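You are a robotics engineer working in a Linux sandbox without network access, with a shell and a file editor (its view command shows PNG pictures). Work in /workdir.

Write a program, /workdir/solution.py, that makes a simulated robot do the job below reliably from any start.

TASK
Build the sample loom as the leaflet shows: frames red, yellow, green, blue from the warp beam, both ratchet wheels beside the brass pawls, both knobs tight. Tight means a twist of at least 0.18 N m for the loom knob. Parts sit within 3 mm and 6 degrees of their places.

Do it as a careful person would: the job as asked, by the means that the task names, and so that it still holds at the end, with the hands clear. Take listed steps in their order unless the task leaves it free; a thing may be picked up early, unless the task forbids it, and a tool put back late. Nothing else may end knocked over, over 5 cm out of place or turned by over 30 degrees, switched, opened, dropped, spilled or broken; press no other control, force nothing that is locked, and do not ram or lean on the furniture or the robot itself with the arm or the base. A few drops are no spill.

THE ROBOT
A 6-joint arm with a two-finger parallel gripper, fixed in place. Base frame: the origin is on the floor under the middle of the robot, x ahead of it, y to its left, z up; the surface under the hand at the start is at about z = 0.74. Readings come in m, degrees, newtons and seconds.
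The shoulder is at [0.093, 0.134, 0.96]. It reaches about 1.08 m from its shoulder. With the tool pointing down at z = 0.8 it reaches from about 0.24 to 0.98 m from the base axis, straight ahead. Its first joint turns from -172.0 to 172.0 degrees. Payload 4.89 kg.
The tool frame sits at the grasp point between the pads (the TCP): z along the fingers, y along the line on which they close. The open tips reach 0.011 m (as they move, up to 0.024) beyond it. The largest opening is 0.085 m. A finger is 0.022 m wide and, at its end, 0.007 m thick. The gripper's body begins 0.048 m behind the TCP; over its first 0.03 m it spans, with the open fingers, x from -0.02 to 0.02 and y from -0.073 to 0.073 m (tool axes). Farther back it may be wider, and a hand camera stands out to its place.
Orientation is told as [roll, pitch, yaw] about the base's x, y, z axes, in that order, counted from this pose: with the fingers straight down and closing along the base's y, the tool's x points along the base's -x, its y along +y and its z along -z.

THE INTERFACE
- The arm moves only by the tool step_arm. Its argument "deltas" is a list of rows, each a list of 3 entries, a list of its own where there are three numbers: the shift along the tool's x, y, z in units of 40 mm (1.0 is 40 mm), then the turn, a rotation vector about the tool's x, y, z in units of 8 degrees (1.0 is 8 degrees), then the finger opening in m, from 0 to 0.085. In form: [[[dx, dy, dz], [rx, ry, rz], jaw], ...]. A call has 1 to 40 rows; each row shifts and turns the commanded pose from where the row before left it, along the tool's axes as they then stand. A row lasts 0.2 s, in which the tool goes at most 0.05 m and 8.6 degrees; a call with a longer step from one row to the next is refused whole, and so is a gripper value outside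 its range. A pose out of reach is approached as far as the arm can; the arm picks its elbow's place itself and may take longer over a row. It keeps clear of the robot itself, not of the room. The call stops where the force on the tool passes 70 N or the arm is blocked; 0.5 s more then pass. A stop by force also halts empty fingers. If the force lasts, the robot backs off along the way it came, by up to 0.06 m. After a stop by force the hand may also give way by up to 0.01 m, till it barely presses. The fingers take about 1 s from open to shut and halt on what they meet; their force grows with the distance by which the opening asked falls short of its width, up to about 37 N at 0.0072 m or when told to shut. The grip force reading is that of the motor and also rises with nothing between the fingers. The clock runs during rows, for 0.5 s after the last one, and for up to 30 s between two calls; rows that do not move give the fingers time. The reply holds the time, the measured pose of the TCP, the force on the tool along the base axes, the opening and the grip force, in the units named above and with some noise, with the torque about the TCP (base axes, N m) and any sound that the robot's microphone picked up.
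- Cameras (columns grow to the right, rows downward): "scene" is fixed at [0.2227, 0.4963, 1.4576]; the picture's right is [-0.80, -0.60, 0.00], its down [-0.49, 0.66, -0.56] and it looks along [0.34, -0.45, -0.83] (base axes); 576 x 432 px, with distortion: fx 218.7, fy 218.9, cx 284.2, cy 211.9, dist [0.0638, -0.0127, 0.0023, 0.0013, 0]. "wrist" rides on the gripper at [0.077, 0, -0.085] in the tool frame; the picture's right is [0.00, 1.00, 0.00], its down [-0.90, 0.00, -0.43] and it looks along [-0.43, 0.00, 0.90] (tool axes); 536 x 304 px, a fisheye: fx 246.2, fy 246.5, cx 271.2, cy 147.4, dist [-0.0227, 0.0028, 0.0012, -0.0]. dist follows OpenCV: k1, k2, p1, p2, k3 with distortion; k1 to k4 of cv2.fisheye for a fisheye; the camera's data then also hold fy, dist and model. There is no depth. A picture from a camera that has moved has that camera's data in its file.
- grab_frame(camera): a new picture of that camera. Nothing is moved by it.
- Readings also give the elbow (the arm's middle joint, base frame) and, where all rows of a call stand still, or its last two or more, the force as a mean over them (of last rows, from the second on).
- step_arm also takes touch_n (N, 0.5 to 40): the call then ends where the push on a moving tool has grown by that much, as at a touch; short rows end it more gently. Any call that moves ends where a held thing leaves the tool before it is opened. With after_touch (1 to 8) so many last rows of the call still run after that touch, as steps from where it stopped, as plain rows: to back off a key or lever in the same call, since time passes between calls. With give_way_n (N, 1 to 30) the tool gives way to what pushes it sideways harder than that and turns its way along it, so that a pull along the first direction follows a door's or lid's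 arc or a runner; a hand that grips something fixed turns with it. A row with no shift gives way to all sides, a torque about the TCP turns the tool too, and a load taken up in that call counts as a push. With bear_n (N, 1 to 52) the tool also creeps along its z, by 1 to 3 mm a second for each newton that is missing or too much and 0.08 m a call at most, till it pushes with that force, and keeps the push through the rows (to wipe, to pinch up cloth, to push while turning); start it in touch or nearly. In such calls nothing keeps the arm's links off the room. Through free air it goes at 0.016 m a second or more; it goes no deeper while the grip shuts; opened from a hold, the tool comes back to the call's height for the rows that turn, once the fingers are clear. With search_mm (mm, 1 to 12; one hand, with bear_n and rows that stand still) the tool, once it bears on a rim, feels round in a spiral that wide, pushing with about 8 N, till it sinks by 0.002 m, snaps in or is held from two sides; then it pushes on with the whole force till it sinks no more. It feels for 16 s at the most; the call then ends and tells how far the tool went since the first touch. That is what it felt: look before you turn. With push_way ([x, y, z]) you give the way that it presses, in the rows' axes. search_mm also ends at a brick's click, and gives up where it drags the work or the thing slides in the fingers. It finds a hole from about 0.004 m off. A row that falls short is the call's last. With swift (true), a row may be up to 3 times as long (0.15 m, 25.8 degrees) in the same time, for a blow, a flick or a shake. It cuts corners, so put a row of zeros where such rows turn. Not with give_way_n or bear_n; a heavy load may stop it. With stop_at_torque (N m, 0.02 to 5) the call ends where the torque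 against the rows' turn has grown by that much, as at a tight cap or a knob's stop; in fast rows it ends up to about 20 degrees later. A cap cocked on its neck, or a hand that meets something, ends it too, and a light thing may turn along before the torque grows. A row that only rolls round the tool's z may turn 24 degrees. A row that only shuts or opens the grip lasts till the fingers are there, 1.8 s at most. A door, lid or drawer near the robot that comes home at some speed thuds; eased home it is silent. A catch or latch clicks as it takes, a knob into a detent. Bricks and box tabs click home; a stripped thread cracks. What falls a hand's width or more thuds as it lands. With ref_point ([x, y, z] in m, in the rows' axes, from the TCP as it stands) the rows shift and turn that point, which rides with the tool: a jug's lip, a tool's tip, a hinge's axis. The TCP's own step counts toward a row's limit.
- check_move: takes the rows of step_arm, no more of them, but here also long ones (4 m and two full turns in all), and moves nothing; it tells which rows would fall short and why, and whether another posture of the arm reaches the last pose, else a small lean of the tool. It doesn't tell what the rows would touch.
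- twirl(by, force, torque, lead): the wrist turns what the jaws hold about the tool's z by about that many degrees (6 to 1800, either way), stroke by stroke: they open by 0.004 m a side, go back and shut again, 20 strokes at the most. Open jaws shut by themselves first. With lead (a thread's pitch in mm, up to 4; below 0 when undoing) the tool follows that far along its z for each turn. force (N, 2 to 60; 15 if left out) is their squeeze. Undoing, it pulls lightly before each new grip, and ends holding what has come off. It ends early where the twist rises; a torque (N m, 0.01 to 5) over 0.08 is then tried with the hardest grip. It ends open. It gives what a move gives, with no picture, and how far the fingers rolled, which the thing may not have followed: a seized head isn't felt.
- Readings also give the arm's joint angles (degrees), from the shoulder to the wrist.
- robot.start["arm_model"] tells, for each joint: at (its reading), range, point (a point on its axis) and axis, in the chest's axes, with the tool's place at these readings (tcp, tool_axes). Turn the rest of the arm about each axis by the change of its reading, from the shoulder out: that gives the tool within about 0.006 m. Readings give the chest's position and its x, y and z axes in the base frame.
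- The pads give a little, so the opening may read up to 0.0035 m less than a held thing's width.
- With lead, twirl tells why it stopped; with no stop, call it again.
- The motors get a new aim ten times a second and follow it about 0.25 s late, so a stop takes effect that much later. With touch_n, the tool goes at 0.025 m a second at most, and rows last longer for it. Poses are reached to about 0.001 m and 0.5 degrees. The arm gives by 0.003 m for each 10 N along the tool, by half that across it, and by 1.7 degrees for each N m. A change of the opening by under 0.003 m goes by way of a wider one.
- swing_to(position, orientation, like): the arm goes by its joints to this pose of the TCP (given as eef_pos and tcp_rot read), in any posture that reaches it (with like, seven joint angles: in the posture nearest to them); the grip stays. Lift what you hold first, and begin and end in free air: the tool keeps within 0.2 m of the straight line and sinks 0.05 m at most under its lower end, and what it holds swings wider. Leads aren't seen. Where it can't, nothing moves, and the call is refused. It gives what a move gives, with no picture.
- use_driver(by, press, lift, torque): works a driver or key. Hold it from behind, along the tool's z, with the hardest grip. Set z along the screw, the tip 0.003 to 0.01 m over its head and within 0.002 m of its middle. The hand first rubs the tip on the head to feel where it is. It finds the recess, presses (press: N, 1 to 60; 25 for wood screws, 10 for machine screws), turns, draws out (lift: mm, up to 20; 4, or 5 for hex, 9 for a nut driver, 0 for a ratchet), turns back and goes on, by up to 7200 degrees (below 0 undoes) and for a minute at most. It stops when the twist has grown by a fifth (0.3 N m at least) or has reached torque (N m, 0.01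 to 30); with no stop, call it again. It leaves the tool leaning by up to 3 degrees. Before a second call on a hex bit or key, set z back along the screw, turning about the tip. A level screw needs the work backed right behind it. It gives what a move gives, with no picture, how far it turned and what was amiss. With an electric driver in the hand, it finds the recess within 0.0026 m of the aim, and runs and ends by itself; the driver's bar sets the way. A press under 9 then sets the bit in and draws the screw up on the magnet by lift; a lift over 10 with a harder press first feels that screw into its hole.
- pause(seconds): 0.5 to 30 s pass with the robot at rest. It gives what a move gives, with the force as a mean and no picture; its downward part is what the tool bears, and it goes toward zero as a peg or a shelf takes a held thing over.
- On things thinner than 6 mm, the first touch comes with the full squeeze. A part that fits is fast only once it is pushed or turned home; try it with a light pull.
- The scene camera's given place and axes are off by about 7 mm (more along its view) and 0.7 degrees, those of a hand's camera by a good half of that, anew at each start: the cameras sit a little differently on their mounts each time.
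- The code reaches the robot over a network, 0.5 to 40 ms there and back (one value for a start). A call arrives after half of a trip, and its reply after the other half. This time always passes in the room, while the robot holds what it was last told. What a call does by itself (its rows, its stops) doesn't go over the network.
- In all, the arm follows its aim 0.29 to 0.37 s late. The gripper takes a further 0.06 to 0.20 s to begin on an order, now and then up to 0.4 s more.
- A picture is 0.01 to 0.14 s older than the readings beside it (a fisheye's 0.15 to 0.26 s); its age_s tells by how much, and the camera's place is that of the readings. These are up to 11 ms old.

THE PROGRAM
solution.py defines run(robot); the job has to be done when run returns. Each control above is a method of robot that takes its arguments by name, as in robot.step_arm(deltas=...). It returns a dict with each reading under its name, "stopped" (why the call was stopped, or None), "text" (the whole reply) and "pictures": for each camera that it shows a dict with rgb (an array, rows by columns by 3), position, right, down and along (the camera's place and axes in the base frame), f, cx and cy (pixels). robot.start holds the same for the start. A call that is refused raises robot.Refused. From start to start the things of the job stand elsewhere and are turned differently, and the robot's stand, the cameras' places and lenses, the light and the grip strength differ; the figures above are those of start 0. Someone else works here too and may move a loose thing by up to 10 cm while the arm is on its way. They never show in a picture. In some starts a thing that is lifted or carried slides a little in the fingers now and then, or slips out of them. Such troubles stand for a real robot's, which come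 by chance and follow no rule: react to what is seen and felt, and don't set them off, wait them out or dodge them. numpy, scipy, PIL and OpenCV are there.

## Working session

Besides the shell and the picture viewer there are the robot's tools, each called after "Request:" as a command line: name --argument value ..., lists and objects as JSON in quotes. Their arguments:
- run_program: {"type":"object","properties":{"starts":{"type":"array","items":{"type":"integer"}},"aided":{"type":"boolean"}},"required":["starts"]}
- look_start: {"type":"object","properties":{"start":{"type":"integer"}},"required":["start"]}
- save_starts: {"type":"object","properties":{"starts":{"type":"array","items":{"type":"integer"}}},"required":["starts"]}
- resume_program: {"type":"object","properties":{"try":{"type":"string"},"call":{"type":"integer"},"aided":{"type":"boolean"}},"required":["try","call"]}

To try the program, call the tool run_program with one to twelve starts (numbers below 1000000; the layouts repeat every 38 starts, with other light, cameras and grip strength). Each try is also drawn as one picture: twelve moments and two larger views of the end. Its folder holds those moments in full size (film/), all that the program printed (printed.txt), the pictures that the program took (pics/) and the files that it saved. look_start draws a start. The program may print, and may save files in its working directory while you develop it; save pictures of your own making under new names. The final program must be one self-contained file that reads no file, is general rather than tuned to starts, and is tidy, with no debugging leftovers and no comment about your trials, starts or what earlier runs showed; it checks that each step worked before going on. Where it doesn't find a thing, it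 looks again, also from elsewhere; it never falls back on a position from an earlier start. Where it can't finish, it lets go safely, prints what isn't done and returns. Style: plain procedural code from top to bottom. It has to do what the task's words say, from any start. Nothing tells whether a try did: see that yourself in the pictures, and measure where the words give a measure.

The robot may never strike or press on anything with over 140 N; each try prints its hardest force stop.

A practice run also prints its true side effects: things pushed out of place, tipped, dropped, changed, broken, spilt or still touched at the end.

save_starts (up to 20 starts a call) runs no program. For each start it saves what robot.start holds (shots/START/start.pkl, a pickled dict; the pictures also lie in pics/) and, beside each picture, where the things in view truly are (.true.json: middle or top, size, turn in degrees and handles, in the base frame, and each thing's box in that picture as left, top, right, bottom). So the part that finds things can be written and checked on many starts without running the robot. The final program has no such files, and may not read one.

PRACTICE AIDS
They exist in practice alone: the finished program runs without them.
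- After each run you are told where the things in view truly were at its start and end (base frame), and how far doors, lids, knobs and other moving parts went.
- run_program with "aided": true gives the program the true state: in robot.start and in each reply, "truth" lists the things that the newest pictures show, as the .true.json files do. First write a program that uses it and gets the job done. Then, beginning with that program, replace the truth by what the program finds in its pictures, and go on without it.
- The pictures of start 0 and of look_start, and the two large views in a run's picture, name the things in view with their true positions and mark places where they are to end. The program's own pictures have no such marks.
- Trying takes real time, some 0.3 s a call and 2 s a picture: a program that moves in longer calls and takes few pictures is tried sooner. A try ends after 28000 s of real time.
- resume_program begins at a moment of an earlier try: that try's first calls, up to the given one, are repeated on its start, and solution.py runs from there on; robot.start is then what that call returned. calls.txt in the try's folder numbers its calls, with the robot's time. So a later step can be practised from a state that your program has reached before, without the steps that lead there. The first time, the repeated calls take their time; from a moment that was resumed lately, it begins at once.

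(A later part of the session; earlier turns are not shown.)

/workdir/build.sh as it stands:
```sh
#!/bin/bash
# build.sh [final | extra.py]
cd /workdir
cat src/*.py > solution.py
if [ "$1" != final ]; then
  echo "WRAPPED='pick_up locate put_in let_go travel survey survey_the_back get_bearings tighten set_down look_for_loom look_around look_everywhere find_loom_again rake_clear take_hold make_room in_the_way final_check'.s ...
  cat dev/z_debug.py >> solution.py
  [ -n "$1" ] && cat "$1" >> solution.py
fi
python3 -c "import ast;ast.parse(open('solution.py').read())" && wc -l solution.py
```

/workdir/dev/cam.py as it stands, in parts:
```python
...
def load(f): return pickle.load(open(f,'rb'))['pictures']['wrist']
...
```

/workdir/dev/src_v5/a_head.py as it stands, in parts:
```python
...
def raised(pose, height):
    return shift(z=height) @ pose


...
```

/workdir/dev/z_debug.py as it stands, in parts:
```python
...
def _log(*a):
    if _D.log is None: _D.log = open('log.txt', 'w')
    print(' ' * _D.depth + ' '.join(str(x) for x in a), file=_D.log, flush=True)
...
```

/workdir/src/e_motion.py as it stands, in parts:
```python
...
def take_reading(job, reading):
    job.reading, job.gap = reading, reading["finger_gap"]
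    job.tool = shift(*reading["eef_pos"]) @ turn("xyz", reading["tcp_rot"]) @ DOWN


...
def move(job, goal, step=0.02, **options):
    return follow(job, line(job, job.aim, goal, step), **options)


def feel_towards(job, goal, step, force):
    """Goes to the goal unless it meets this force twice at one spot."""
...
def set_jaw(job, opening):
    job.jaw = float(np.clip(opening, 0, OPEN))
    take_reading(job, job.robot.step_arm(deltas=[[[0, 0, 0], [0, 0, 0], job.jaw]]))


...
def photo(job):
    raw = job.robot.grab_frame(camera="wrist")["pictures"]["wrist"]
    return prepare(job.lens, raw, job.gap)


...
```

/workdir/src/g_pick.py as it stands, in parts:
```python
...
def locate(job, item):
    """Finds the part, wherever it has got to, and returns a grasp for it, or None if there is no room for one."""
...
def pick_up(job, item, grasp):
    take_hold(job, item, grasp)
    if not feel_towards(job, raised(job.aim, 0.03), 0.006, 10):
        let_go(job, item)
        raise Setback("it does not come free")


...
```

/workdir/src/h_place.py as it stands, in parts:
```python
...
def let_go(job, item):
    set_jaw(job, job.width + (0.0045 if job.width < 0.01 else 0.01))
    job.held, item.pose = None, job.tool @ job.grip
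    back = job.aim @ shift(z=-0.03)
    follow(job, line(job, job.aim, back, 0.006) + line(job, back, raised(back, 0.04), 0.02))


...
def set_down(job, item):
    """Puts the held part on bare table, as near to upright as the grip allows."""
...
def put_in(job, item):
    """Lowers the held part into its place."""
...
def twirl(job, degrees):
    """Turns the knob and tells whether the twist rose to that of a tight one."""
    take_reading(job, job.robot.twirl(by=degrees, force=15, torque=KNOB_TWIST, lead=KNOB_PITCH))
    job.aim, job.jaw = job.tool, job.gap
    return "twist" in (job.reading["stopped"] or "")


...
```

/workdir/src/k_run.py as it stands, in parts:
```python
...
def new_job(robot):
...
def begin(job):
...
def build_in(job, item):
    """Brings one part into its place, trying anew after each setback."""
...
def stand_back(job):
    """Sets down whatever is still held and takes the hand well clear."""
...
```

```bash
cd /workdir; grep -a '#32[1-3] \|#331 \|#349 \|#351 ' runs/023_start43/log.txt | sed -e 's/  */ /g'; grep -a -i -h 'sound\|heard' runs/02[234]*/log.txt | sed -e 's/.*\(sound\|heard\)/\1/I' | sort | uniq -c | sort -rn | head; grep -a 'photo (' runs/023_start43/log.txt | awk '{print $1,$3,$4,$5,$6,$7}' | tail -22 | tr '\n' ';'; tail -5 runs/023_start43/calls.txt
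```

```text
 #321 step_arm rows 10 {'touch_n': 3.5} t 594.3 p [ 501.1 -329.1 902.3] r [0.3, -0.8, -45.4] F [0.1, -0.7, -1.6] T [0.01, -0.03, -0.01] gap 27.9 38.8 stopped in row 7: the force on the tool changed by as much as was asked; the commanded pose now lies on the row's line, as far along as the tool got
 #322 step_arm rows 5 {'touch_n': 3.5} t 595.3 p [ 501. -328.7 901.3] r [-0.1, -0.7, -45.4] F [0.8, 0.9, -3.3] T [0.02, 0.04, 0.0] gap 27.9 38.8 stopped in row 2: the force on the tool changed by as much as was asked; the commanded pose now lies on the row's line, as far along as the tool got
 #323 twirl rows 0 {'by': 720, 'force': 15, 'torque': 0.26, 'lead': 1.0} t 646.4 p [ 501.4 -327.9 906.2] r [-0.2, -0.5, -45.6] F [-0.4, 1.3, -0.5] T [0.03, -0.03, 0.03] gap 41.8 0.0 mean force: [0.17, -0.22, -0.13] joint angles: [-50.6, 14.9, 0.0, 109.9, 125.2, 90.2, -5.1] fingers rolled: 720.0 strokes: 6
 #331 twirl rows 0 {'by': 720, 'force': 15, 'torque': 0.26, 'lead': 1.0} t 809.8 p [ 501. -328.3 911.7] r [0.0, 0.0, -46.6] F [-0.1, 0.0, -0.3] T [0.02, 0.01, -0.01] gap 0.0 21.9 the force on the tool passed its limit at 70 N (the readings are from after the stop); the commanded pose is now the measured one mean force: [-2.4, 0.07, 13.95] joint angles: [-50.8, 14.6, 0.0, 109.1, 123.7, 90.0, -4.2] stops so far: 1, the hardest at 70 N stopped: the force on the tool passed its limit at 70 N (the readings are from after the stop); the commanded pose is now the measured one fingers rolled: 0.0 strokes: 0
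 #349 twirl rows 0 {'by': 720, 'force': 15, 'torque': 0.26, 'lead': 1.0} t 893.1 p [ 501.4 -328.7 897.3] r [-0.1, 0.1, -53.8] F [-0.1, -0.1, 0.3] T [0.01, 0.0, -0.01] gap 41.4 0.1 mean force: [0.03, -0.02, 0.07] joint angles: [-50.7, 15.9, 0.0, 109.9, 125.6, 90.1, 3.1] stops so far: 1, the hardest at 70 N fingers rolled: 720.0 strokes: 6
 #351 twirl rows 0 {'by': 720, 'force': 15, 'torque': 0.26, 'lead': 1.0} t 946.9 p [ 501.1 -329.3 898.4] r [-0.4, 0.3, -54.2] F [0.0, 0.5, 0.4] T [0.04, 0.04, 0.01] gap 41.4 0.0 mean force: [-0.14, -0.05, 0.05] joint angles: [-50.6, 15.9, 0.0, 109.6, 125.2, 90.4, 3.6] stops so far: 1, the hardest at 70 N fingers rolled: 720.0 strokes: 6
      4 heard: thud
      1 heard: thud, thud, thud, thud
      1 heard: thud, thud
      1 heard: thud fingers rolled: 140.0 strokes: 2 stopped: the grip shut on nothing
#314 ([0.5, -0.329, 0.918], -80.0, 1);#316 ([0.5, -0.329, 0.9], -80.0, 1);#339 ([0.501, -0.329, 0.879], -64.0, 0);#341 ([0.501, -0.329, 0.879], -64.0, 0);#343 ([0.501, -0.329, 0.879], -64.0, 0);#346 ([0.501, -0.329, 0.879], -64.0, 1);#365 ([0.501, -0.329, 0.879], -70.0, 0);#367 ([0.501, -0.329, 0.879], -70.0, 0);#370 ([0.501, -0.329, 0.879], -70.0, 0);#373 ([0.502, -0.329, 0.879], -69.0, 0);#392 ([0.501, -0.328, 0.879], -67.0, 0);#394 ([0.501, -0.328, 0.879], -67.0, 0);#398 ([0.501, -0.328, 0.879], -67.0, 0);#401 ([0.501, -0.328, 0.879], -67.0, 0);414 1860.1 s twirl
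415 1861.1 s step_arm
416 1862.5 s step_arm
417 1865.0 s step_arm
418 1868.2 s step_arm
```

```bash
cd /workdir; cat dev/tools.py; python3 - <<'E'
import pickle
d=pickle.load(open('runs/023_start43/p0346.pkl','rb'))
for t in d['truth']:
    if 'knob' in t['name'] or 'castle' in t['name'] or 'loom frame' in t['name']: print(t)
d=pickle.load(open('runs/023_start43/p0316.pkl','rb'))
for t in d['truth']:
    if 'knob' in t['name'] or 'castle' in t['name'] or 'loom frame' in t['name']: print(t)
E
```

```text
import pickle,glob,json,time,sys
from PIL import Image
exec(''.join(open(f).read() for f in sorted(glob.glob('/workdir/src/*.py'))))
np.set_printoptions(precision=2,suppress=True,linewidth=160)
def mk_lens(h=None):
    mount=shift(0.0771,0,-0.0843); mount[:3,:3]=Rotation.from_matrix(np.array([[0,1,0],[-0.9028,0,-0.4301],[-0.4301,0,0.9028]]).T).as_matrix()
    return SimpleNamespace(focal=np.array([246.2,246.5]),centre=np.array([271.2,147.4]),dist=np.array([-0.0227,0.0028,0.0012,0]),mount=mount,correction=np.eye(4) if h is None else twist(h),margin=19 if h is None else 7,greys=[])
def ld(lens,f):
    d=pickle.load(open(f,'rb')); p=prepare(lens,d['pictures']['wrist'],d['finger_gap']); p.truth=d.get('truth'); return p
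def draw(pic,items,z=3,crop=None,reach=3,gamma=0.7,mask=False):
    im=(255*(np.clip(pic.rgb,0,255)/255)**gamma).astype(np.uint8)
    if mask: im[cv2.morphologyEx(pic.free,cv2.MORPH_GRADIENT,np.ones((2,2)))>0]=(255,0,255)
    im=cv2.resize(im,None,fx=z,fy=z,interpolation=cv2.INTER_CUBIC); allp=[]
    for shape,pose in items:
        e=visible_edges(pic,shape,pose)
        if not len(e.points): continue
        m=match_edges(pic,e,pose,reach); px=project(pic,carry(pose,e.points)); allp.append(px)
        for q,o,s in zip(px,m.offset,m.score):
            c=(0,255,0) if abs(o)<0.9 and s>0.15 else (255,0,0) if s>0.15 else (0,120,255)
            cv2.circle(im,tuple(((q+.5)*z-.5).round().astype(int).tolist()),1,c,-1)
    if crop and allp:
        a=np.vstack(allp);c=((a.min(0)+a.max(0))/2*z).astype(int);w,h=crop
        x=int(np.clip(c[0]-w//2,0,im.shape[1]-w));y=int(np.clip(c[1]-h//2,0,im.shape[0]-h));im=im[y:y+h,x:x+w]
    elif crop: im=im[:crop[1],:crop[0]]
    return np.ascontiguousarray(im)
def grid(ims,n,f='/tmp/a.png'):
    ims=list(ims)+[ims[0]*0]*(-len(ims)%n)
    Image.fromarray(np.vstack([np.hstack(ims[i:i+n]) for i in range(0,len(ims),n)])).save(f)
def label(im,t):
    cv2.putText(im,str(t),(4,16),0,0.5,(255,255,0),1); return im
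def desc(T): return f'{T[:3,3]*1000} yaw {heading(T[:3,0]):.2f} tilt {angle_between(T[:3,2],np.array([0,0,1.])):.1f}'
six=lambda T: untwist(T)/np.array([MM]*3+[DEG]*3)
def st(run,n):
    """picture and job state saved by the debug wrapper"""
    d=pickle.load(open(f'/workdir/runs/{run}/p{n:04d}.pkl','rb'))
    job=SimpleNamespace(**{k:d[k] for k in 'loom bench leaflet lens grip tool gap jaw shoulder'.split()},parts=parts_list(),bumps=[],tried=[],held=None,width=d.get('width')); job.aim=job.tool
    try: job.bare=pickle.load(open(f'/workdir/runs/{run}/end.pkl','rb')).get('bare')
    except OSError: pass
    for p in job.parts:
        p.pose,p.done=d['parts'][p.name]
        if p.name==d['held']: job.held=p
    pic=prepare(job.lens,d['raw'],d['gap']); pic.truth=d['truth']; job.by={p.name:p for p in job.parts}
    return pic,job
def photos(run): return sorted(int(f[-8:-4]) for f in glob.glob(f'/workdir/runs/{run}/p0*.pkl'))
{'name': 'loom frame', 'centre': [0.535, -0.398, 0.808], 'size': [0.304, 0.17, 0.136], 'yaw': 15.0, 'tilt': 0, 'foot_top_z': [0.74, 0.876]}
{'name': 'castle board', 'centre': [0.52, -0.399, 0.864], 'size': [0.05, 0.172, 0.012], 'yaw': -166.0, 'tilt': 0, 'foot_top_z': [0.858, 0.87]}
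{'name': 'loom knob', 'centre': [0.501, -0.329, 0.879], 'size': [0.028, 0.028, 0.018], 'yaw': -64.0, 'tilt': 1, 'foot_top_z': [0.87, 0.888]}
{'name': 'loom knob', 'centre': [0.085, -0.602, 0.752], 'size': [0.028, 0.028, 0.018], 'yaw': 160.0, 'tilt': 43, 'foot_top_z': [0.734, 0.771]}
{'name': 'loom frame', 'centre': [0.535, -0.399, 0.808], 'size': [0.304, 0.17, 0.136], 'yaw': 15.0, 'tilt': 0, 'foot_top_z': [0.74, 0.876]}
{'name': 'castle board', 'centre': [0.52, -0.4, 0.864], 'size': [0.05, 0.172, 0.012], 'yaw': -166.0, 'tilt': 0, 'foot_top_z': [0.858, 0.87]}
{'name': 'loom knob', 'centre': [0.5, -0.329, 0.9], 'size': [0.028, 0.028, 0.018], 'yaw': -80.0, 'tilt': 1, 'foot_top_z': [0.891, 0.91]}
{'name': 'loom knob', 'centre': [0.085, -0.602, 0.752], 'size': [0.028, 0.028, 0.018], 'yaw': 160.0, 'tilt': 43, 'foot_top_z': [0.734, 0.771]}
```

```bash
cd /workdir; cat > dev/x10.py <<'E'
def torque_test(job, limit=0.3, most=40):
    set_jaw(job, 0); take_reading(job, job.robot.pause(seconds=0.5))
    take_reading(job, job.robot.step_arm(deltas=[[[0, 0, 0], [0, 0, 0.25], 0.0]] * (most // 2), stop_at_torque=limit)); job.aim = job.tool
    take_reading(job, job.robot.pause(seconds=0.5)); photo(job); set_jaw(job, 0.04)
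def dev_run(robot):
    job = new_job(robot); begin(job)
    build_in(job, job.parts[10])
    for k, knob in enumerate(job.parts[11:]):
        for _ in range(4):
            try:
                if job.held: set_down(job, job.held)
                grasp = locate(job, knob); pick_up(job, knob, grasp)
                if grasp.direct: put_in(job, knob); break
            except Setback as e: _log('=== setback', e)
        else: continue
        photo(job); job.held = None; z0 = job.tool.copy()
        if k == 0:
            _log('=== pull first'); move(job, raised(job.aim, 0.0012)); take_reading(job, job.robot.pause(seconds=0.5))
        else:
            _log('=== hand high'); twirl(job, 100); move(job, raised(job.aim, 0.005))
        for _ in range(4):
            felt = twirl(job, 700); photo(job); _log('=== twirl', felt, (job.tool - z0)[2, 3] * 1000)
            if felt or job.gap < 0.03 or job.tool[2, 3] > z0[2, 3] + 0.0085: break
        set_jaw(job, 0.042); feel_towards(job, raised(z0, -0.005), 0.002, 5)
        _log('=== good grip'); felt = twirl(job, 100); photo(job); _log('=== twirl', felt)
        torque_test(job)
        job.held = knob; let_go(job, knob); knob.done = True
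    stand_back(job)
E
./build.sh dev/x10.py
```

```text
1798 solution.py
```

Request:
run_program --starts '[43,40,44,47,81]' --aided true

```text
start 43: the program ran to its end; ended at 634 s after 157 calls; force stops 0; side effects: none; picture: runs/025_start43/film.png
truly, at the start (base frame, m): loom frame middle [0.535, -0.399, 0.808], turned 15.0 degrees; red heddle frame middle [0.764, -0.247, 0.793], turned -135.0 degrees; yellow heddle frame middle [0.858, -0.153, 0.793], turned -135.0 degrees; green heddle frame middle [0.733, -0.278, 0.793], turned -135.0 degrees; blue heddle frame middle [0.827, -0.185, 0.793], turned -135.0 degrees; reed middle [0.795, -0.216, 0.785], turned -135.0 degrees; warp beam middle [0.387, -0.579, 0.773], turned -134.0 degrees; take-up roller middle [0.228, -0.771, 0.769], turned -145.0 degrees; cross beam middle [0.711, -0.131, 0.758], turned -45.0 degrees; cross beam middle [0.641, -0.07, 0.758], turned 103.0 degrees; reed rail middle [0.3, -0.673, 0.757], turned -134.0 degrees; castle board middle [0.178, -0.771, 0.752], turned 150.0 degrees; loom knob middle [0.272, -0.513, 0.758], turned -143.0 degrees; loom knob middle [0.085, -0.602, 0.752], turned 160.0 degrees; shaft board middle [0.746, -0.166, 0.756], turned -135.0 degrees
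truly, at the end (base frame, m): loom frame middle [0.534, -0.398, 0.808], turned 15.0 degrees; red heddle frame middle [0.764, -0.247, 0.793], turned -135.0 degrees; yellow heddle frame middle [0.858, -0.153, 0.793], turned -135.0 degrees; green heddle frame middle [0.733, -0.278, 0.793], turned -135.0 degrees; blue heddle frame middle [0.827, -0.185, 0.793], turned -135.0 degrees; reed middle [0.795, -0.216, 0.785], turned -135.0 degrees; warp beam middle [0.387, -0.579, 0.773], turned -134.0 degrees; take-up roller middle [0.293, -0.771, 0.763], turned 7.0 degrees; cross beam middle [0.711, -0.131, 0.758], turned -45.0 degrees; cross beam middle [0.641, -0.07, 0.758], turned 103.0 degrees; reed rail middle [0.303, -0.67, 0.757], turned -133.0 degrees; castle board middle [0.519, -0.4, 0.864], turned -165.0 degrees; loom knob middle [0.5, -0.329, 0.879], turned -160.0 degrees; loom knob middle [0.538, -0.472, 0.879], turned -75.0 degrees

start 40: the program ran to its end; ended at 578 s after 135 calls; force stops 0; side effects: none; picture: runs/025_start40/film.png
truly, at the start (base frame, m): loom frame middle [0.636, -0.269, 0.808], turned 130.0 degrees; red heddle frame middle [0.83, -0.173, 0.793], turned -136.0 degrees; yellow heddle frame middle [0.925, -0.081, 0.793], turned -136.0 degrees; green heddle frame middle [0.799, -0.203, 0.793], turned -136.0 degrees; blue heddle frame middle [0.894, -0.112, 0.793], turned -136.0 degrees; reed middle [0.862, -0.142, 0.785], turned -136.0 degrees; warp beam middle [0.499, -0.472, 0.762], turned -52.0 degrees; take-up roller middle [0.182, -0.635, 0.754], turned 46.0 degrees; cross beam middle [0.779, -0.056, 0.758], turned -46.0 degrees; cross beam middle [0.714, -0.022, 0.758], turned 132.0 degrees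; reed rail middle [0.357, -0.628, 0.757], turned -138.0 degrees; castle board middle [0.312, -0.709, 0.755], turned -162.0 degrees; loom knob middle [0.426, -0.409, 0.749], turned 111.0 degrees; loom knob middle [0.228, -0.484, 0.758], turned -55.0 degrees; beam board middle [0.35, -0.574, 0.76], turned -138.0 degrees
truly, at the end (base frame, m): loom frame middle [0.635, -0.27, 0.808], turned 129.0 degrees; red heddle frame middle [0.83, -0.173, 0.793], turned -136.0 degrees; yellow heddle frame middle [0.925, -0.081, 0.793], turned -136.0 degrees; green heddle frame middle [0.799, -0.203, 0.793], turned -136.0 degrees; blue heddle frame middle [0.894, -0.112, 0.793], turned -136.0 degrees; reed middle [0.862, -0.142, 0.785], turned -136.0 degrees; warp beam middle [0.499, -0.472, 0.762], turned -52.0 degrees; take-up roller middle [0.182, -0.635, 0.754], turned 46.0 degrees; cross beam middle [0.779, -0.056, 0.758], turned -46.0 degrees; cross beam middle [0.714, -0.022, 0.758], turned 132.0 degrees; reed rail middle [0.357, -0.628, 0.757], turned -138.0 degrees; castle board middle [0.643, -0.283, 0.864], turned -51.0 degrees; loom knob middle [0.7, -0.235, 0.879], turned -23.0 degrees; loom knob middle [0.586, -0.329, 0.879], turned 12.0 degrees

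start 44: the program ran to its end; ended at 591 s after 134 calls; force stops 0; side effects: none; picture: runs/025_start44/film.png
truly, at the start (base frame, m): loom frame middle [0.458, -0.317, 0.808], turned -155.0 degrees; red heddle frame middle [0.729, -0.211, 0.793], turned -135.0 degrees; yellow heddle frame middle [0.822, -0.118, 0.793], turned -135.0 degrees; green heddle frame middle [0.698, -0.243, 0.793], turned -135.0 degrees; blue heddle frame middle [0.791, -0.149, 0.793], turned -135.0 degrees; reed middle [0.76, -0.18, 0.785], turned -135.0 degrees; warp beam middle [0.35, -0.533, 0.773], turned -134.0 degrees; take-up roller middle [0.183, -0.706, 0.766], turned -159.0 degrees; cross beam middle [0.675, -0.095, 0.758], turned -45.0 degrees; cross beam middle [0.633, -0.053, 0.758], turned -45.0 degrees; reed rail middle [0.262, -0.626, 0.757], turned -134.0 degrees; castle board middle [0.152, -0.725, 0.746], turned 48.0 degrees; loom knob middle [0.222, -0.454, 0.758], turned -23.0 degrees; loom knob middle [0.084, -0.538, 0.758], turned 32.0 degrees; beam board middle [0.251, -0.573, 0.76], turned -134.0 degrees; loom leaflet middle [0.743, -0.613, 0.873], turned -138.0 degrees
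truly, at the end (base frame, m): loom frame middle [0.458, -0.317, 0.808], turned -155.0 degrees; red heddle frame middle [0.729, -0.211, 0.793], turned -135.0 degrees; yellow heddle frame middle [0.822, -0.118, 0.793], turned -135.0 degrees; green heddle frame middle [0.698, -0.243, 0.793], turned -135.0 degrees; blue heddle frame middle [0.791, -0.149, 0.793], turned -135.0 degrees; reed middle [0.76, -0.18, 0.785], turned -135.0 degrees; warp beam middle [0.35, -0.533, 0.773], turned -134.0 degrees; take-up roller middle [0.249, -0.681, 0.764], turned -162.0 degrees; cross beam middle [0.675, -0.095, 0.758], turned -45.0 degrees; cross beam middle [0.633, -0.053, 0.758], turned -45.0 degrees; reed rail middle [0.27, -0.62, 0.757], turned -141.0 degrees; castle board middle [0.472, -0.312, 0.864], turned 26.0 degrees; loom knob middle [0.44, -0.245, 0.879], turned -179.0 degrees; loom knob middle [0.504, -0.379, 0.879], turned -125.0 degrees

start 47: the program ran to its end; ended at 470 s after 141 calls; force stops 0; side effects: none; picture: runs/025_start47/film.png
truly, at the start (base frame, m): loom frame middle [0.504, -0.361, 0.808], turned 117.0 degrees; red heddle frame middle [0.747, -0.174, 0.793], turned -130.0 degrees; yellow heddle frame middle [0.832, -0.073, 0.793], turned -130.0 degrees; green heddle frame middle [0.718, -0.208, 0.793], turned -130.0 degrees; blue heddle frame middle [0.804, -0.107, 0.793], turned -130.0 degrees; reed middle [0.775, -0.141, 0.785], turned -130.0 degrees; warp beam middle [0.393, -0.509, 0.773], turned -135.0 degrees; take-up roller middle [0.297, -0.574, 0.763], turned 71.0 degrees; cross beam middle [0.684, -0.063, 0.758], turned -40.0 degrees; cross beam middle [0.624, -0.049, 0.758], turned -52.0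 degrees; reed rail middle [0.098, -0.67, 0.748], turned -130.0 degrees; castle board middle [0.228, -0.661, 0.755], turned 48.0 degrees; loom knob middle [0.219, -0.427, 0.758], turned 109.0 degrees; loom knob middle [0.12, -0.534, 0.758], turned 135.0 degrees; beam board middle [0.293, -0.548, 0.76], turned -135.0 degrees
truly, at the end (base frame, m): loom frame middle [0.503, -0.361, 0.808], turned 117.0 degrees; red heddle frame middle [0.747, -0.174, 0.793], turned -130.0 degrees; yellow heddle frame middle [0.832, -0.073, 0.793], turned -130.0 degrees; green heddle frame middle [0.718, -0.208, 0.793], turned -130.0 degrees; blue heddle frame middle [0.804, -0.107, 0.793], turned -130.0 degrees; reed middle [0.775, -0.141, 0.785], turned -130.0 degrees; warp beam middle [0.393, -0.509, 0.773], turned -135.0 degrees; take-up roller middle [0.297, -0.574, 0.763], turned 71.0 degrees; cross beam middle [0.684, -0.063, 0.758], turned -40.0 degrees; cross beam middle [0.624, -0.049, 0.758], turned -52.0 degrees; reed rail middle [0.098, -0.67, 0.748], turned -130.0 degrees; castle board middle [0.508, -0.376, 0.864], turned 116.0 degrees; loom knob middle [0.574, -0.342, 0.879], turned -5.0 degrees; loom knob middle [0.367, -0.401, 0.754], turned -172.0 degrees; beam board middle [0.293, -0.548, 0.76], turned -135.0 degrees

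start 81: the program ran to its end; ended at 740 s after 195 calls; force stops 0; side effects: none; picture: runs/025_start81/film.png
truly, at the start (base frame, m): loom frame middle [0.535, -0.399, 0.808], turned 15.0 degrees; red heddle frame middle [0.764, -0.247, 0.793], turned -135.0 degrees; yellow heddle frame middle [0.858, -0.154, 0.793], turned -135.0 degrees; green heddle frame middle [0.733, -0.278, 0.793], turned -135.0 degrees; blue heddle frame middle [0.827, -0.185, 0.793], turned -135.0 degrees; reed middle [0.795, -0.216, 0.785], turned -135.0 degrees; warp beam middle [0.387, -0.579, 0.773], turned -134.0 degrees; take-up roller middle [0.227, -0.771, 0.769], turned -145.0 degrees; cross beam middle [0.711, -0.131, 0.758], turned -45.0 degrees; cross beam middle [0.641, -0.07, 0.758], turned 103.0 degrees; reed rail middle [0.3, -0.673, 0.757], turned -134.0 degrees; castle board middle [0.178, -0.771, 0.752], turned 150.0 degrees; loom knob middle [0.272, -0.513, 0.758], turned -143.0 degrees; loom knob middle [0.085, -0.602, 0.752], turned 160.0 degrees; beam board middle [0.288, -0.62, 0.76], turned -134.0 degrees
truly, at the end (base frame, m): loom frame middle [0.535, -0.399, 0.808], turned 14.0 degrees; red heddle frame middle [0.764, -0.247, 0.793], turned -135.0 degrees; yellow heddle frame middle [0.858, -0.154, 0.793], turned -135.0 degrees; green heddle frame middle [0.733, -0.278, 0.793], turned -135.0 degrees; blue heddle frame middle [0.827, -0.185, 0.793], turned -135.0 degrees; reed middle [0.795, -0.216, 0.785], turned -135.0 degrees; warp beam middle [0.387, -0.579, 0.773], turned -134.0 degrees; take-up roller middle [0.291, -0.772, 0.763], turned 7.0 degrees; cross beam middle [0.711, -0.131, 0.758], turned -45.0 degrees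; cross beam middle [0.641, -0.07, 0.758], turned 103.0 degrees; reed rail middle [0.301, -0.672, 0.757], turned -133.0 degrees; castle board middle [0.519, -0.401, 0.864], turned -166.0 degrees; loom knob middle [0.501, -0.329, 0.879], turned -57.0 degrees; loom knob middle [0.538, -0.472, 0.879], turned -93.0 degrees
```

```bash
cd /workdir; for s in 43 40 44 47 81; do echo "##### $s"; awk '/=== pull first/,0' runs/025_start$s/log.txt | grep -a '^===\|^#.*twirl rows\|^#.*photo\|^#.*pause\|stop_at\|!!\|heard' | sed -e 's/  */ /g' -e "s/{'by': \([0-9]*\)[^}]*}/\1/" -e 's/mean force.*fingers rolled/rolled/' -e 's/the twist at the wrist rose to the torque asked for/TWIST/g' -e 's/ r \[[^]]*\]//' -e 's/rows 0 //' | cut -c1-150; done
```

```text
##### 43
=== pull first
#78 pause {'seconds': 0.5} t 183.3 p [ 499.9 -328. 905.3] F [0.3, -0.3, -0.1] T [-0.01, 0.02, 0.04] gap 27.9 39.0 
#79 twirl 700 t 225.7 p [ 500.2 -328.1 903.1] F [-0.4, 0.2, 0.8] T [0.0, 0.01, 0.02] gap 41.7 0.2 rolled: 700.0 strokes: 5
#80 photo ([0.5, -0.329, 0.883], 123.0, 0)
=== twirl False -1.2999999999999678
#81 twirl 700 t 277.7 p [ 500.4 -328.3 901.8] F [0.0, 0.0, 0.6] T [-0.02, -0.01, -0.01] gap 41.7 0.1 rolled: 700.0 strokes: 5
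#82 photo ([0.5, -0.329, 0.881], 142.0, 0)
=== twirl False -2.5999999999999357
#83 twirl 700 t 336.6 p [ 500.2 -328.4 900.6] F [-0.1, 0.4, 0.5] T [-0.01, -0.04, 0.02] gap 42.2 0.0 TWIST rolled: 656.0 strokes: 6 stopped: TWIST
#84 photo ([0.5, -0.329, 0.879], -153.0, 0)
=== twirl True -3.8000000000000256
=== good grip
#87 twirl 100 t 351.9 p [ 500.2 -328.6 900.7] F [0.5, -0.6, -0.8] T [0.03, 0.01, -0.01] gap 41.2 0.0 TWIST rolled: 1.0 strokes: 2 stopped: TWIST
#88 photo ([0.5, -0.329, 0.879], -158.0, 0)
=== twirl True
#90 pause {'seconds': 0.5} t 354.4 p [ 500.2 -328.6 900.7] F [-0.1, -0.6, 0.4] T [0.01, 0.14, -0.01] gap 27.2 38.3 
#91 step_arm rows 20 {'stop_at_torque': 0.3} t 355.4 p [ 500.2 -328.6 900.6] F [0.0, 0.3, 0.3] T [0.02, 0.02, -0.32] gap 26.8 38.9 stopped in row 3: t
#92 pause {'seconds': 0.5} t 356.5 p [ 500.2 -328.6 900.6] F [-0.9, -0.2, 0.9] T [0.17, -0.22, -0.19] gap 26.8 38.9 
#93 photo ([0.5, -0.329, 0.879], -160.0, 0)
#136 photo ([0.5, -0.329, 0.879], -160.0, 0) ([0.538, -0.472, 0.884], 130.0, 0)
=== hand high
#137 twirl 100 t 455.1 p [ 537.6 -471.8 903.7] F [-0.2, -0.9, -0.5] T [-0.01, 0.0, -0.02] gap 41.8 0.0 rolled: 100.0 strokes: 2
#139 twirl 700 t 507.1 p [ 537.8 -471.4 906.5] F [0.7, -0.7, -0.1] T [0.03, 0.02, -0.02] gap 41.2 0.0 rolled: 700.0 strokes: 5
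#140 photo ([0.5, -0.329, 0.879], -160.0, 0) ([0.538, -0.472, 0.882], 44.0, 0)
=== twirl False 2.5999999999999357
#141 twirl 700 t 558.8 p [ 537.9 -471.4 904.1] F [-0.1, 0.5, -0.5] T [-0.01, 0.02, -0.03] gap 41.2 0.0 rolled: 700.0 strokes: 5
#142 photo ([0.5, -0.329, 0.879], -160.0, 0) ([0.538, -0.472, 0.88], 61.0, 0)
=== twirl False 0.19999999999997797
#143 twirl 700 t 606.0 p [ 537.9 -471.5 902.2] F [0.0, -0.8, 0.0] T [-0.01, -0.01, -0.01] gap 41.2 0.0 TWIST rolled: 483.0 strokes: 6 stopped: TWIST
#144 photo ([0.5, -0.329, 0.879], -160.0, 0) ([0.538, -0.472, 0.879], -74.0, 0)
=== twirl True -1.7000000000000348
=== good grip
#147 twirl 100 t 622.1 p [ 538.2 -472.3 899.4] F [0.4, 0.1, -0.1] T [-0.02, 0.02, 0.02] gap 41.9 0.0 TWIST rolled: 0.0 strokes: 2 stopped: TWIST
#148 photo ([0.5, -0.329, 0.879], -160.0, 0) ([0.538, -0.472, 0.879], -74.0, 0)
=== twirl True
#150 pause {'seconds': 0.5} t 624.6 p [ 538.2 -472.3 899.4] F [-0.4, 0.5, 2.0] T [0.19, -0.21, -0.09] gap 27.2 38.8 
#151 step_arm rows 20 {'stop_at_torque': 0.3} t 625.6 p [ 538.2 -472.3 899.4] F [2.1, 0.0, -0.2] T [0.04, 0.05, -0.27] gap 26.5 38.8 stopped in row 3:
#152 pause {'seconds': 0.5} t 626.6 p [ 538.3 -472.3 899.4] F [-1.0, 0.7, 0.8] T [0.1, -0.23, -0.16] gap 26.5 38.5 
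#153 photo ([0.5, -0.329, 0.879], -160.0, 0) ([0.538, -0.472, 0.879], -75.0, 0)
##### 40
=== pull first
#77 pause {'seconds': 0.5} t 181.0 p [ 586.4 -329.8 905.6] F [0.4, 0.5, 0.5] T [0.02, 0.02, -0.01] gap 27.2 36.8 
#78 twirl 700 t 232.1 p [ 585.8 -329.1 902.7] F [0.2, 0.1, 0.5] T [0.0, -0.02, -0.02] gap 41.4 0.1 rolled: 700.0 strokes: 6
#79 photo ([0.586, -0.329, 0.883], -75.0, 0)
=== twirl False -1.7000000000000348
#80 twirl 700 t 274.6 p [ 585.2 -329. 901.3] F [-0.9, 0.7, -0.4] T [-0.01, -0.04, 0.01] gap 41.4 0.0 rolled: 700.0 strokes: 5
#81 photo ([0.586, -0.329, 0.881], -56.0, 0)
=== twirl False -3.0999999999999917
#82 twirl 700 t 333.0 p [ 586.5 -329.8 899.1] F [0.3, -0.2, 0.0] T [0.0, 0.07, -0.05] gap 41.4 0.0 TWIST rolled: 652.0 strokes: 6 stopped: TWIST
#83 photo ([0.586, -0.329, 0.879], 9.0, 0)
=== twirl True -5.299999999999971
=== good grip
#86 twirl 100 t 348.7 p [ 586.3 -330. 900.2] F [-0.5, 0.0, 0.1] T [-0.03, 0.02, 0.01] gap 41.8 0.0 TWIST rolled: 0.0 strokes: 2 stopped: TWIST
#87 photo ([0.586, -0.329, 0.879], 13.0, 0)
=== twirl True
#89 pause {'seconds': 0.5} t 351.2 p [ 586.3 -330. 900.2] F [0.1, 0.1, 1.3] T [0.26, -0.24, -0.09] gap 27.3 37.1 
#90 step_arm rows 20 {'stop_at_torque': 0.3} t 352.2 p [ 586.2 -330. 900.2] F [1.2, 0.1, -0.1] T [0.17, -0.14, -0.28] gap 27.3 36.4 stopped in row 3: 
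#91 pause {'seconds': 0.5} t 353.3 p [ 586.3 -330. 900.1] F [-1.6, -0.1, 0.6] T [-0.11, 0.09, -0.13] gap 27.3 36.0 
#92 photo ([0.586, -0.329, 0.879], 12.0, 0)
#114 photo ([0.7, -0.235, 0.884], -173.0, 0) ([0.586, -0.329, 0.879], 12.0, 0)
=== hand high
#115 twirl 100 t 398.7 p [ 700.7 -235.9 901.4] F [-0.8, 0.1, 0.4] T [0.0, 0.0, -0.03] gap 41.4 0.2 rolled: 100.0 strokes: 2
#117 twirl 700 t 451.8 p [ 700. -235.6 905. ] F [0.2, -0.2, 0.3] T [0.0, -0.01, -0.01] gap 41.4 0.1 rolled: 700.0 strokes: 5
#118 photo ([0.7, -0.235, 0.882], 106.0, 0) ([0.586, -0.329, 0.879], 12.0, 0)
=== twirl False 2.4000000000000687
#119 twirl 700 t 504.4 p [ 699.7 -235. 903.6] F [-0.4, -0.8, -0.3] T [-0.02, -0.02, -0.01] gap 41.4 0.1 rolled: 700.0 strokes: 5
#120 photo ([0.7, -0.235, 0.88], 124.0, 0) ([0.586, -0.329, 0.879], 12.0, 0)
=== twirl False 1.0000000000000009
#121 twirl 700 t 552.6 p [ 700.2 -235.4 902.3] F [0.2, -0.3, -1.0] T [-0.02, -0.02, 0.01] gap 42.5 0.0 TWIST rolled: 483.0 strokes: 6 stopped: TWIST
#122 photo ([0.7, -0.235, 0.879], -24.0, 0) ([0.586, -0.329, 0.879], 12.0, 0)
=== twirl True -0.29999999999996696
=== good grip
#125 twirl 100 t 566.6 p [ 700.4 -235.3 897. ] F [-0.8, -0.2, 0.5] T [0.0, 0.01, 0.02] gap 41.5 0.1 TWIST rolled: 0.0 strokes: 2 stopped: TWIST
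#126 photo ([0.7, -0.235, 0.879], -23.0, 0) ([0.586, -0.329, 0.879], 12.0, 0)
=== twirl True
#128 pause {'seconds': 0.5} t 568.9 p [ 700.3 -235.3 896.9] F [0.2, 0.8, -0.2] T [-0.35, 0.11, 0.11] gap 27.9 37.0 
#129 step_arm rows 20 {'stop_at_torque': 0.3} t 569.9 p [ 700.4 -235.3 896.9] F [0.8, 0.3, 0.0] T [0.02, 0.02, -0.37] gap 27.9 37.1 stopped in row 3: 
#130 pause {'seconds': 0.5} t 570.9 p [ 700.4 -235.2 896.8] F [0.1, 2.0, 0.0] T [-0.14, 0.06, -0.08] gap 27.9 37.0 
#131 photo ([0.7, -0.235, 0.879], -23.0, 0) ([0.586, -0.329, 0.879], 12.0, 0)
##### 44
=== pull first
#74 pause {'seconds': 0.5} t 185.8 p [ 503.3 -377.9 903.2] F [0.4, 0.4, -1.2] T [-0.06, 0.07, 0.03] gap 27.9 27.9 
#75 twirl 700 t 237.7 p [ 503.8 -379. 902.1] F [0.1, 0.2, 0.8] T [0.0, 0.02, 0.0] gap 41.6 0.1 rolled: 700.0 strokes: 6
#76 photo ([0.504, -0.379, 0.882], 100.0, 0)
=== twirl False -1.0999999999999899
#77 twirl 700 t 280.7 p [ 503.5 -378.8 901.2] F [-0.2, 1.0, 0.1] T [0.04, 0.0, 0.02] gap 41.6 0.1 rolled: 700.0 strokes: 5
#78 photo ([0.504, -0.379, 0.881], 117.0, 0)
=== twirl False -2.0000000000000018
#79 twirl 700 t 339.5 p [ 504.3 -379. 900.9] F [0.7, -0.4, -0.2] T [-0.01, 0.0, 0.02] gap 41.6 0.0 TWIST rolled: 582.0 strokes: 6 stopped: TWIST
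#80 photo ([0.504, -0.379, 0.879], -125.0, 0)
=== twirl True -2.2999999999999687
=== good grip
#83 twirl 100 t 355.7 p [ 503.7 -378.4 899.2] F [-0.9, -0.1, 0.2] T [0.0, 0.02, 0.01] gap 42.5 0.0 TWIST rolled: 0.0 strokes: 2 stopped: TWIST
#84 photo ([0.504, -0.379, 0.879], -125.0, 0)
=== twirl True
#86 pause {'seconds': 0.5} t 358.3 p [ 503.7 -378.4 899.2] F [-1.7, 0.1, 0.9] T [0.15, 0.0, -0.07] gap 27.1 28.1 
#87 step_arm rows 20 {'stop_at_torque': 0.3} t 359.4 p [ 503.7 -378.5 899.2] F [0.2, 0.8, 0.2] T [0.04, 0.04, -0.25] gap 27.1 27.6 stopped in row 3: t
#88 pause {'seconds': 0.5} t 360.4 p [ 503.7 -378.5 899.2] F [-1.7, 1.1, 1.0] T [0.02, -0.22, -0.07] gap 27.1 28.0 
#89 photo ([0.504, -0.379, 0.879], -125.0, 0)
#113 photo ([0.44, -0.245, 0.884], 30.0, 0) ([0.504, -0.379, 0.879], -125.0, 0)
=== hand high
#114 twirl 100 t 409.8 p [ 440. -245. 903.3] F [-0.2, -0.3, 0.1] T [0.02, 0.0, 0.05] gap 42.1 0.0 rolled: 100.0 strokes: 2
#116 twirl 700 t 463.1 p [ 440.1 -245. 906.5] F [0.9, 0.1, 0.4] T [-0.01, -0.03, -0.02] gap 41.6 0.0 rolled: 700.0 strokes: 5
#117 photo ([0.44, -0.245, 0.882], -48.0, 0) ([0.504, -0.379, 0.879], -125.0, 0)
=== twirl False 2.9000000000000137
#118 twirl 700 t 514.7 p [ 439.7 -245.7 906.2] F [0.5, 0.4, 0.3] T [0.03, 0.03, 0.0] gap 41.6 0.1 rolled: 700.0 strokes: 5
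#119 photo ([0.44, -0.245, 0.88], -24.0, 0) ([0.504, -0.379, 0.879], -125.0, 0)
=== twirl False 2.6000000000000467
#120 twirl 700 t 562.7 p [ 440.5 -245.2 904.7] F [0.1, -0.6, 0.5] T [0.01, 0.04, 0.0] gap 41.6 0.1 TWIST rolled: 488.0 strokes: 5 stopped: TWIST
#121 photo ([0.44, -0.245, 0.879], -177.0, 0) ([0.504, -0.379, 0.879], -125.0, 0)
=== twirl True 1.0999999999999899
=== good grip
#124 twirl 100 t 578.3 p [ 440.3 -244.4 898.4] F [-0.6, 0.3, -0.1] T [-0.02, 0.01, 0.0] gap 41.4 0.1 TWIST rolled: 0.0 strokes: 2 stopped: TWIST
#125 photo ([0.44, -0.245, 0.879], -179.0, 0) ([0.504, -0.379, 0.879], -125.0, 0)
=== twirl True
#127 pause {'seconds': 0.5} t 580.6 p [ 440.3 -244.4 898.4] F [-0.8, 0.4, 0.4] T [0.18, -0.15, -0.17] gap 27.0 27.9 
#128 step_arm rows 20 {'stop_at_torque': 0.3} t 582.1 p [ 440.3 -244.4 898.4] F [0.5, -0.1, 0.2] T [-0.03, 0.13, -0.15] gap 27.0 27.5 stopped in row 3
#129 pause {'seconds': 0.5} t 583.1 p [ 440.3 -244.4 898.4] F [-1.1, 1.5, 1.0] T [-0.03, -0.07, -0.03] gap 27.0 27.4 
#130 photo ([0.44, -0.245, 0.879], -179.0, 0) ([0.504, -0.379, 0.879], -125.0, 0)
##### 47
=== pull first
#86 pause {'seconds': 0.5} t 193.7 p [ 441.9 -407.3 904.4] F [-4.4, 1.9, -0.2] T [0.04, 0.11, 0.01] gap 27.0 35.3 
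#87 twirl 700 t 226.6 p [ 442.2 -411.6 904.6] F [0.0, -0.1, 0.3] T [-0.02, -0.02, 0.0] gap 0.0 21.8 the grip shut on nothing rolled: 330.0 strokes: 3 
#88 photo
=== twirl False 1.6999999999999238
=== good grip
#91 twirl 100 t 232.3 p [ 441.3 -406.7 899.8] F [-0.5, 0.1, 0.3] T [-0.04, -0.01, 0.03] gap 0.1 25.5 the grip shut on nothing rolled: 0.0 strokes: 0 s
#92 photo
=== twirl False
#94 pause {'seconds': 0.5} t 234.2 p [ 441.3 -406.7 899.8] F [0.6, -0.3, -0.3] T [0.02, 0.0, 0.01] gap 0.1 25.9 
#95 step_arm rows 20 {'stop_at_torque': 0.3} t 238.8 p [ 441.3 -406.4 899.8] F [0.0, 0.4, -0.4] T [-0.01, 0.02, 0.0] gap 0.1 25.8 
#96 pause {'seconds': 0.5} t 239.9 p [ 441.3 -406.4 899.8] F [-0.7, 0.3, 0.2] T [0.0, -0.03, -0.04] gap 0.1 25.7 
#97 photo
#120 photo ([0.574, -0.342, 0.884], -160.0, 0)
=== hand high
#121 twirl 100 t 289.4 p [ 574.4 -341.5 905.1] F [0.4, 0.5, -0.7] T [0.04, -0.01, 0.01] gap 41.7 0.0 rolled: 100.0 strokes: 2
#123 twirl 700 t 341.8 p [ 574.4 -341.2 909. ] F [-0.3, -0.3, 0.7] T [0.02, 0.02, -0.01] gap 41.7 0.0 rolled: 700.0 strokes: 5
#124 photo ([0.574, -0.342, 0.882], 119.0, 0)
=== twirl False 3.6000000000000476
#125 twirl 700 t 393.9 p [ 574.1 -341.8 906.6] F [0.3, -0.3, -0.4] T [0.02, -0.02, 0.0] gap 41.1 0.1 rolled: 700.0 strokes: 5
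#126 photo ([0.574, -0.342, 0.88], 135.0, 0)
=== twirl False 1.1999999999999789
#127 twirl 700 t 441.5 p [ 574.1 -341.5 906.5] F [0.4, 0.3, 0.1] T [-0.01, 0.01, 0.01] gap 41.1 0.0 TWIST rolled: 482.0 strokes: 6 stopped: TWIST
#128 photo ([0.574, -0.342, 0.879], -4.0, 0)
=== twirl True 1.0999999999999899
=== good grip
#131 twirl 100 t 457.8 p [ 574.3 -341.5 900.5] F [0.0, -0.9, -0.2] T [0.01, -0.02, 0.0] gap 42.0 0.1 TWIST rolled: 0.0 strokes: 2 stopped: TWIST
#132 photo ([0.574, -0.342, 0.879], -5.0, 0)
=== twirl True
#134 pause {'seconds': 0.5} t 460.1 p [ 574.2 -341.5 900.5] F [0.0, 2.1, 0.4] T [0.03, 0.03, 0.0] gap 27.5 35.9 
#135 step_arm rows 20 {'stop_at_torque': 0.3} t 461.2 p [ 574.3 -341.5 900.5] F [0.7, -0.2, 0.3] T [-0.01, -0.01, -0.27] gap 27.5 35.7 stopped in row 
#136 pause {'seconds': 0.5} t 462.2 p [ 574.3 -341.5 900.5] F [0.2, 0.1, 1.4] T [-0.15, 0.21, -0.08] gap 27.5 34.8 
#137 photo ([0.574, -0.342, 0.879], -5.0, 0)
##### 81
=== pull first
#96 pause {'seconds': 0.5} t 247.9 p [ 499.8 -327.5 902.4] F [-0.5, 3.2, -2.3] T [-0.01, 0.18, 0.02] gap 27.2 41.2 
#97 twirl 700 t 289.8 p [ 500.9 -328.2 901.5] F [-0.3, 0.4, 0.6] T [0.01, 0.01, 0.03] gap 41.3 0.0 rolled: 700.0 strokes: 5
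#98 photo ([0.501, -0.329, 0.882], 169.0, 0)
=== twirl False -0.9000000000000119
#99 twirl 700 t 342.4 p [ 500.5 -328.3 900.1] F [-0.3, -0.2, -0.5] T [-0.01, 0.01, 0.02] gap 41.3 0.0 rolled: 700.0 strokes: 5
#100 photo ([0.501, -0.329, 0.881], -171.0, 0)
=== twirl False -2.2999999999999687
#101 twirl 700 t 399.9 p [ 501.4 -328.7 899.1] F [0.8, 0.0, 1.0] T [-0.01, 0.0, -0.01] gap 41.3 0.1 TWIST rolled: 582.0 strokes: 6 stopped: TWIST
#102 photo ([0.501, -0.329, 0.879], -49.0, 0)
=== twirl True -3.2999999999999696
=== good grip
#105 twirl 100 t 415.7 p [ 500. -327.4 897. ] F [0.2, 0.5, -0.7] T [-0.01, 0.0, 0.0] gap 41.6 0.0 TWIST rolled: 1.0 strokes: 2 stopped: TWIST
#106 photo ([0.501, -0.329, 0.879], -56.0, 0)
=== twirl True
#108 pause {'seconds': 0.5} t 418.1 p [ 500. -327.4 897. ] F [0.8, 0.4, -0.9] T [0.0, -0.2, 0.14] gap 27.5 40.8 
#109 step_arm rows 20 {'stop_at_torque': 0.3} t 418.9 p [ 500. -327.4 897. ] F [0.1, -0.1, -0.8] T [-0.12, 0.11, -0.22] gap 27.5 40.6 stopped in row 2
#110 pause {'seconds': 0.5} t 419.9 p [ 500. -327.4 896.9] F [-0.8, -0.4, -0.1] T [-0.24, 0.35, 0.1] gap 27.5 40.7 
#111 photo ([0.501, -0.329, 0.879], -57.0, 0)
#174 photo ([0.501, -0.329, 0.879], -57.0, 0) ([0.538, -0.472, 0.884], 125.0, 0)
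=== hand high
#175 twirl 100 t 560.1 p [ 538.1 -473.1 903. ] F [0.6, -0.5, -1.3] T [-0.01, 0.03, -0.01] gap 41.0 0.0 rolled: 100.0 strokes: 2
#177 twirl 700 t 612.2 p [ 538.3 -472.4 907.3] F [-0.3, -0.1, -0.2] T [0.01, 0.01, 0.01] gap 41.0 0.0 rolled: 700.0 strokes: 5
#178 photo ([0.501, -0.329, 0.879], -57.0, 0) ([0.538, -0.472, 0.882], 41.0, 0)
=== twirl False 3.9000000000000146
#179 twirl 700 t 665.0 p [ 538.2 -472.4 905.6] F [0.2, 0.2, 1.6] T [-0.01, -0.02, 0.02] gap 41.0 0.2 rolled: 700.0 strokes: 5
#180 photo ([0.501, -0.329, 0.879], -57.0, 0) ([0.538, -0.472, 0.88], 59.0, 0)
=== twirl False 2.1999999999999797
#181 twirl 700 t 712.8 p [ 538.3 -471.9 904.3] F [0.3, -0.1, 0.0] T [-0.01, 0.01, 0.0] gap 41.0 0.0 TWIST rolled: 484.0 strokes: 6 stopped: TWIST
#182 photo ([0.501, -0.329, 0.879], -57.0, 0) ([0.538, -0.472, 0.879], -78.0, 0)
=== twirl True 0.9000000000000119
=== good grip
#185 twirl 100 t 728.2 p [ 538.8 -472.7 898.7] F [0.3, 0.0, 0.1] T [-0.02, 0.01, 0.01] gap 42.2 0.1 TWIST rolled: 1.0 strokes: 2 stopped: TWIST
#186 photo ([0.501, -0.329, 0.879], -57.0, 0) ([0.538, -0.472, 0.879], -91.0, 0)
=== twirl True
#188 pause {'seconds': 0.5} t 730.6 p [ 538.8 -472.7 898.8] F [1.0, -0.6, 0.0] T [-0.27, 0.29, 0.19] gap 27.2 40.9 
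#189 step_arm rows 20 {'stop_at_torque': 0.3} t 731.5 p [ 538.8 -472.8 898.8] F [0.7, 0.1, -0.1] T [0.03, -0.08, -0.3] gap 27.2 40.3 stopped in row 3:
#190 pause {'seconds': 0.5} t 732.5 p [ 538.8 -472.7 898.7] F [1.0, -0.1, -0.1] T [0.26, -0.27, -0.09] gap 27.2 40.9 
#191 photo ([0.501, -0.329, 0.879], -57.0, 0) ([0.538, -0.472, 0.879], -93.0, 0)
```

```bash
cd /workdir; grep -n 'twirl' runs/023_start43/calls.txt | head -3; sed -n 316,324p runs/023_start43/calls.txt; head -3 runs/023_start43/calls.txt; ls runs | grep -v '_start' | head; cat > solution.py <<'E'
import numpy as np
def run(robot):
    def show(tag, q):
        print(tag, q['time'], np.round(np.array(q['eef_pos']) * 1000, 1), q['tcp_rot'], q['contact_force'], q['wrist_torque'], round(q['finger_gap'] * 1000, 1), (q.get('stopped') or '')[:50])
    def look():
        q = robot.grab_frame(camera='wrist')
        print('   ', [(t['centre'], t['yaw'], t['tilt']) for t in q.get('truth', []) if 'knob' in t['name'] and t['centre'][2] > 0.8])
    show('start', robot.start); look()
    for by in (30, 60, 100, 200, 300):
        show(f'twirl {by}', robot.twirl(by=by, force=15, torque=0.26, lead=1.0)); look()
E
```

```text
323:323 646.4 s twirl
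325:325 700.0 s twirl
327:327 753.5 s twirl
316 587.6 s grab_frame
317 589.4 s step_arm
318 590.4 s step_arm
319 591.5 s step_arm
320 592.5 s step_arm
321 594.3 s step_arm
322 595.3 s step_arm
323 646.4 s twirl
324 647.4 s step_arm
1 2.5 s step_arm
2 2.5 s grab_frame
3 10.9 s step_arm
```

Request:
resume_program --try "023_start43" --call 322 --aided true

```text
start 43: the program ran to its end; ended at 675 s after 11 calls; force stops 0; side effects: none; picture: runs/026_start43/film.png
truly, at the start (base frame, m): loom frame middle [0.535, -0.399, 0.808], turned 15.0 degrees; red heddle frame middle [0.764, -0.247, 0.793], turned -135.0 degrees; yellow heddle frame middle [0.858, -0.153, 0.793], turned -135.0 degrees; green heddle frame middle [0.733, -0.278, 0.793], turned -135.0 degrees; blue heddle frame middle [0.827, -0.185, 0.793], turned -135.0 degrees; reed middle [0.795, -0.216, 0.785], turned -135.0 degrees; warp beam middle [0.387, -0.579, 0.773], turned -134.0 degrees; take-up roller middle [0.228, -0.771, 0.769], turned -145.0 degrees; cross beam middle [0.711, -0.131, 0.758], turned -45.0 degrees; cross beam middle [0.641, -0.07, 0.758], turned 103.0 degrees; reed rail middle [0.3, -0.673, 0.757], turned -134.0 degrees; castle board middle [0.178, -0.771, 0.752], turned 150.0 degrees; loom knob middle [0.272, -0.513, 0.758], turned -143.0 degrees; loom knob middle [0.085, -0.602, 0.752], turned 160.0 degrees; shaft board middle [0.746, -0.166, 0.756], turned -135.0 degrees
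truly, at the end (base frame, m): loom frame middle [0.534, -0.398, 0.808], turned 15.0 degrees; red heddle frame middle [0.491, -0.408, 0.812], turned -165.0 degrees; yellow heddle frame middle [0.509, -0.402, 0.812], turned -165.0 degrees; green heddle frame middle [0.528, -0.397, 0.812], turned -165.0 degrees; blue heddle frame middle [0.558, -0.395, 0.871], turned -162.0 degrees; reed middle [0.795, -0.216, 0.785], turned -135.0 degrees; warp beam middle [0.438, -0.425, 0.785], turned 15.0 degrees; take-up roller middle [0.633, -0.371, 0.785], turned 15.0 degrees; cross beam middle [0.711, -0.131, 0.758], turned -45.0 degrees; cross beam middle [0.641, -0.07, 0.758], turned 103.0 degrees; reed rail middle [0.3, -0.673, 0.757], turned -134.0 degrees; loom knob middle [0.499, -0.328, 0.883], turned -53.0 degrees; shaft board middle [0.746, -0.166, 0.756], turned -135.0 degrees; beam board middle [0.288, -0.62, 0.76], turned -134.0 degrees; loom leaflet middle [0.788, -0.639, 0.873], turned -122.0 degrees
start 601.7 [ 498.1 -330.1  903.5] [-0.3, 0.1, -45.8] [0.2, 0.2, 0.5] [0.01, -0.01, 0.03] 27.8 stopped in row 3: the force on the tool changed by
    [([0.497, -0.329, 0.885], -81.0, 1)]
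twirl 30 607.2 [ 499.3 -330.1  903.6] [-0.3, 0.1, -75.7] [0.0, -0.1, -0.4] [0.0, 0.02, 0.0] 41.5 
    [([0.498, -0.328, 0.885], -111.0, 2)]
twirl 60 614.1 [ 499.2 -329.1  903.4] [-0.3, -0.4, -135.5] [-0.4, -0.7, 0.8] [0.01, -0.02, -0.04] 41.5 
    [([0.499, -0.328, 0.884], -171.0, 0)]
twirl 100 628.6 [ 499.3 -328.2  903.2] [-0.3, -0.2, -175.4] [-0.8, -1.1, 0.8] [0.01, -0.02, -0.02] 41.5 
    [([0.499, -0.328, 0.884], 88.0, 0)]
twirl 200 646.3 [ 499.5 -327.3  902.9] [-0.4, -0.2, 164.4] [0.4, 0.9, -0.8] [-0.01, -0.04, 0.01] 41.5 
    [([0.499, -0.328, 0.883], -112.0, 0)]
twirl 300 674.9 [ 499.6 -328.4  902.2] [-0.6, 0.6, -135.5] [-0.7, -0.3, -0.1] [0.04, -0.01, 0.01] 41.5 
    [([0.499, -0.328, 0.883], -53.0, 0)]
```

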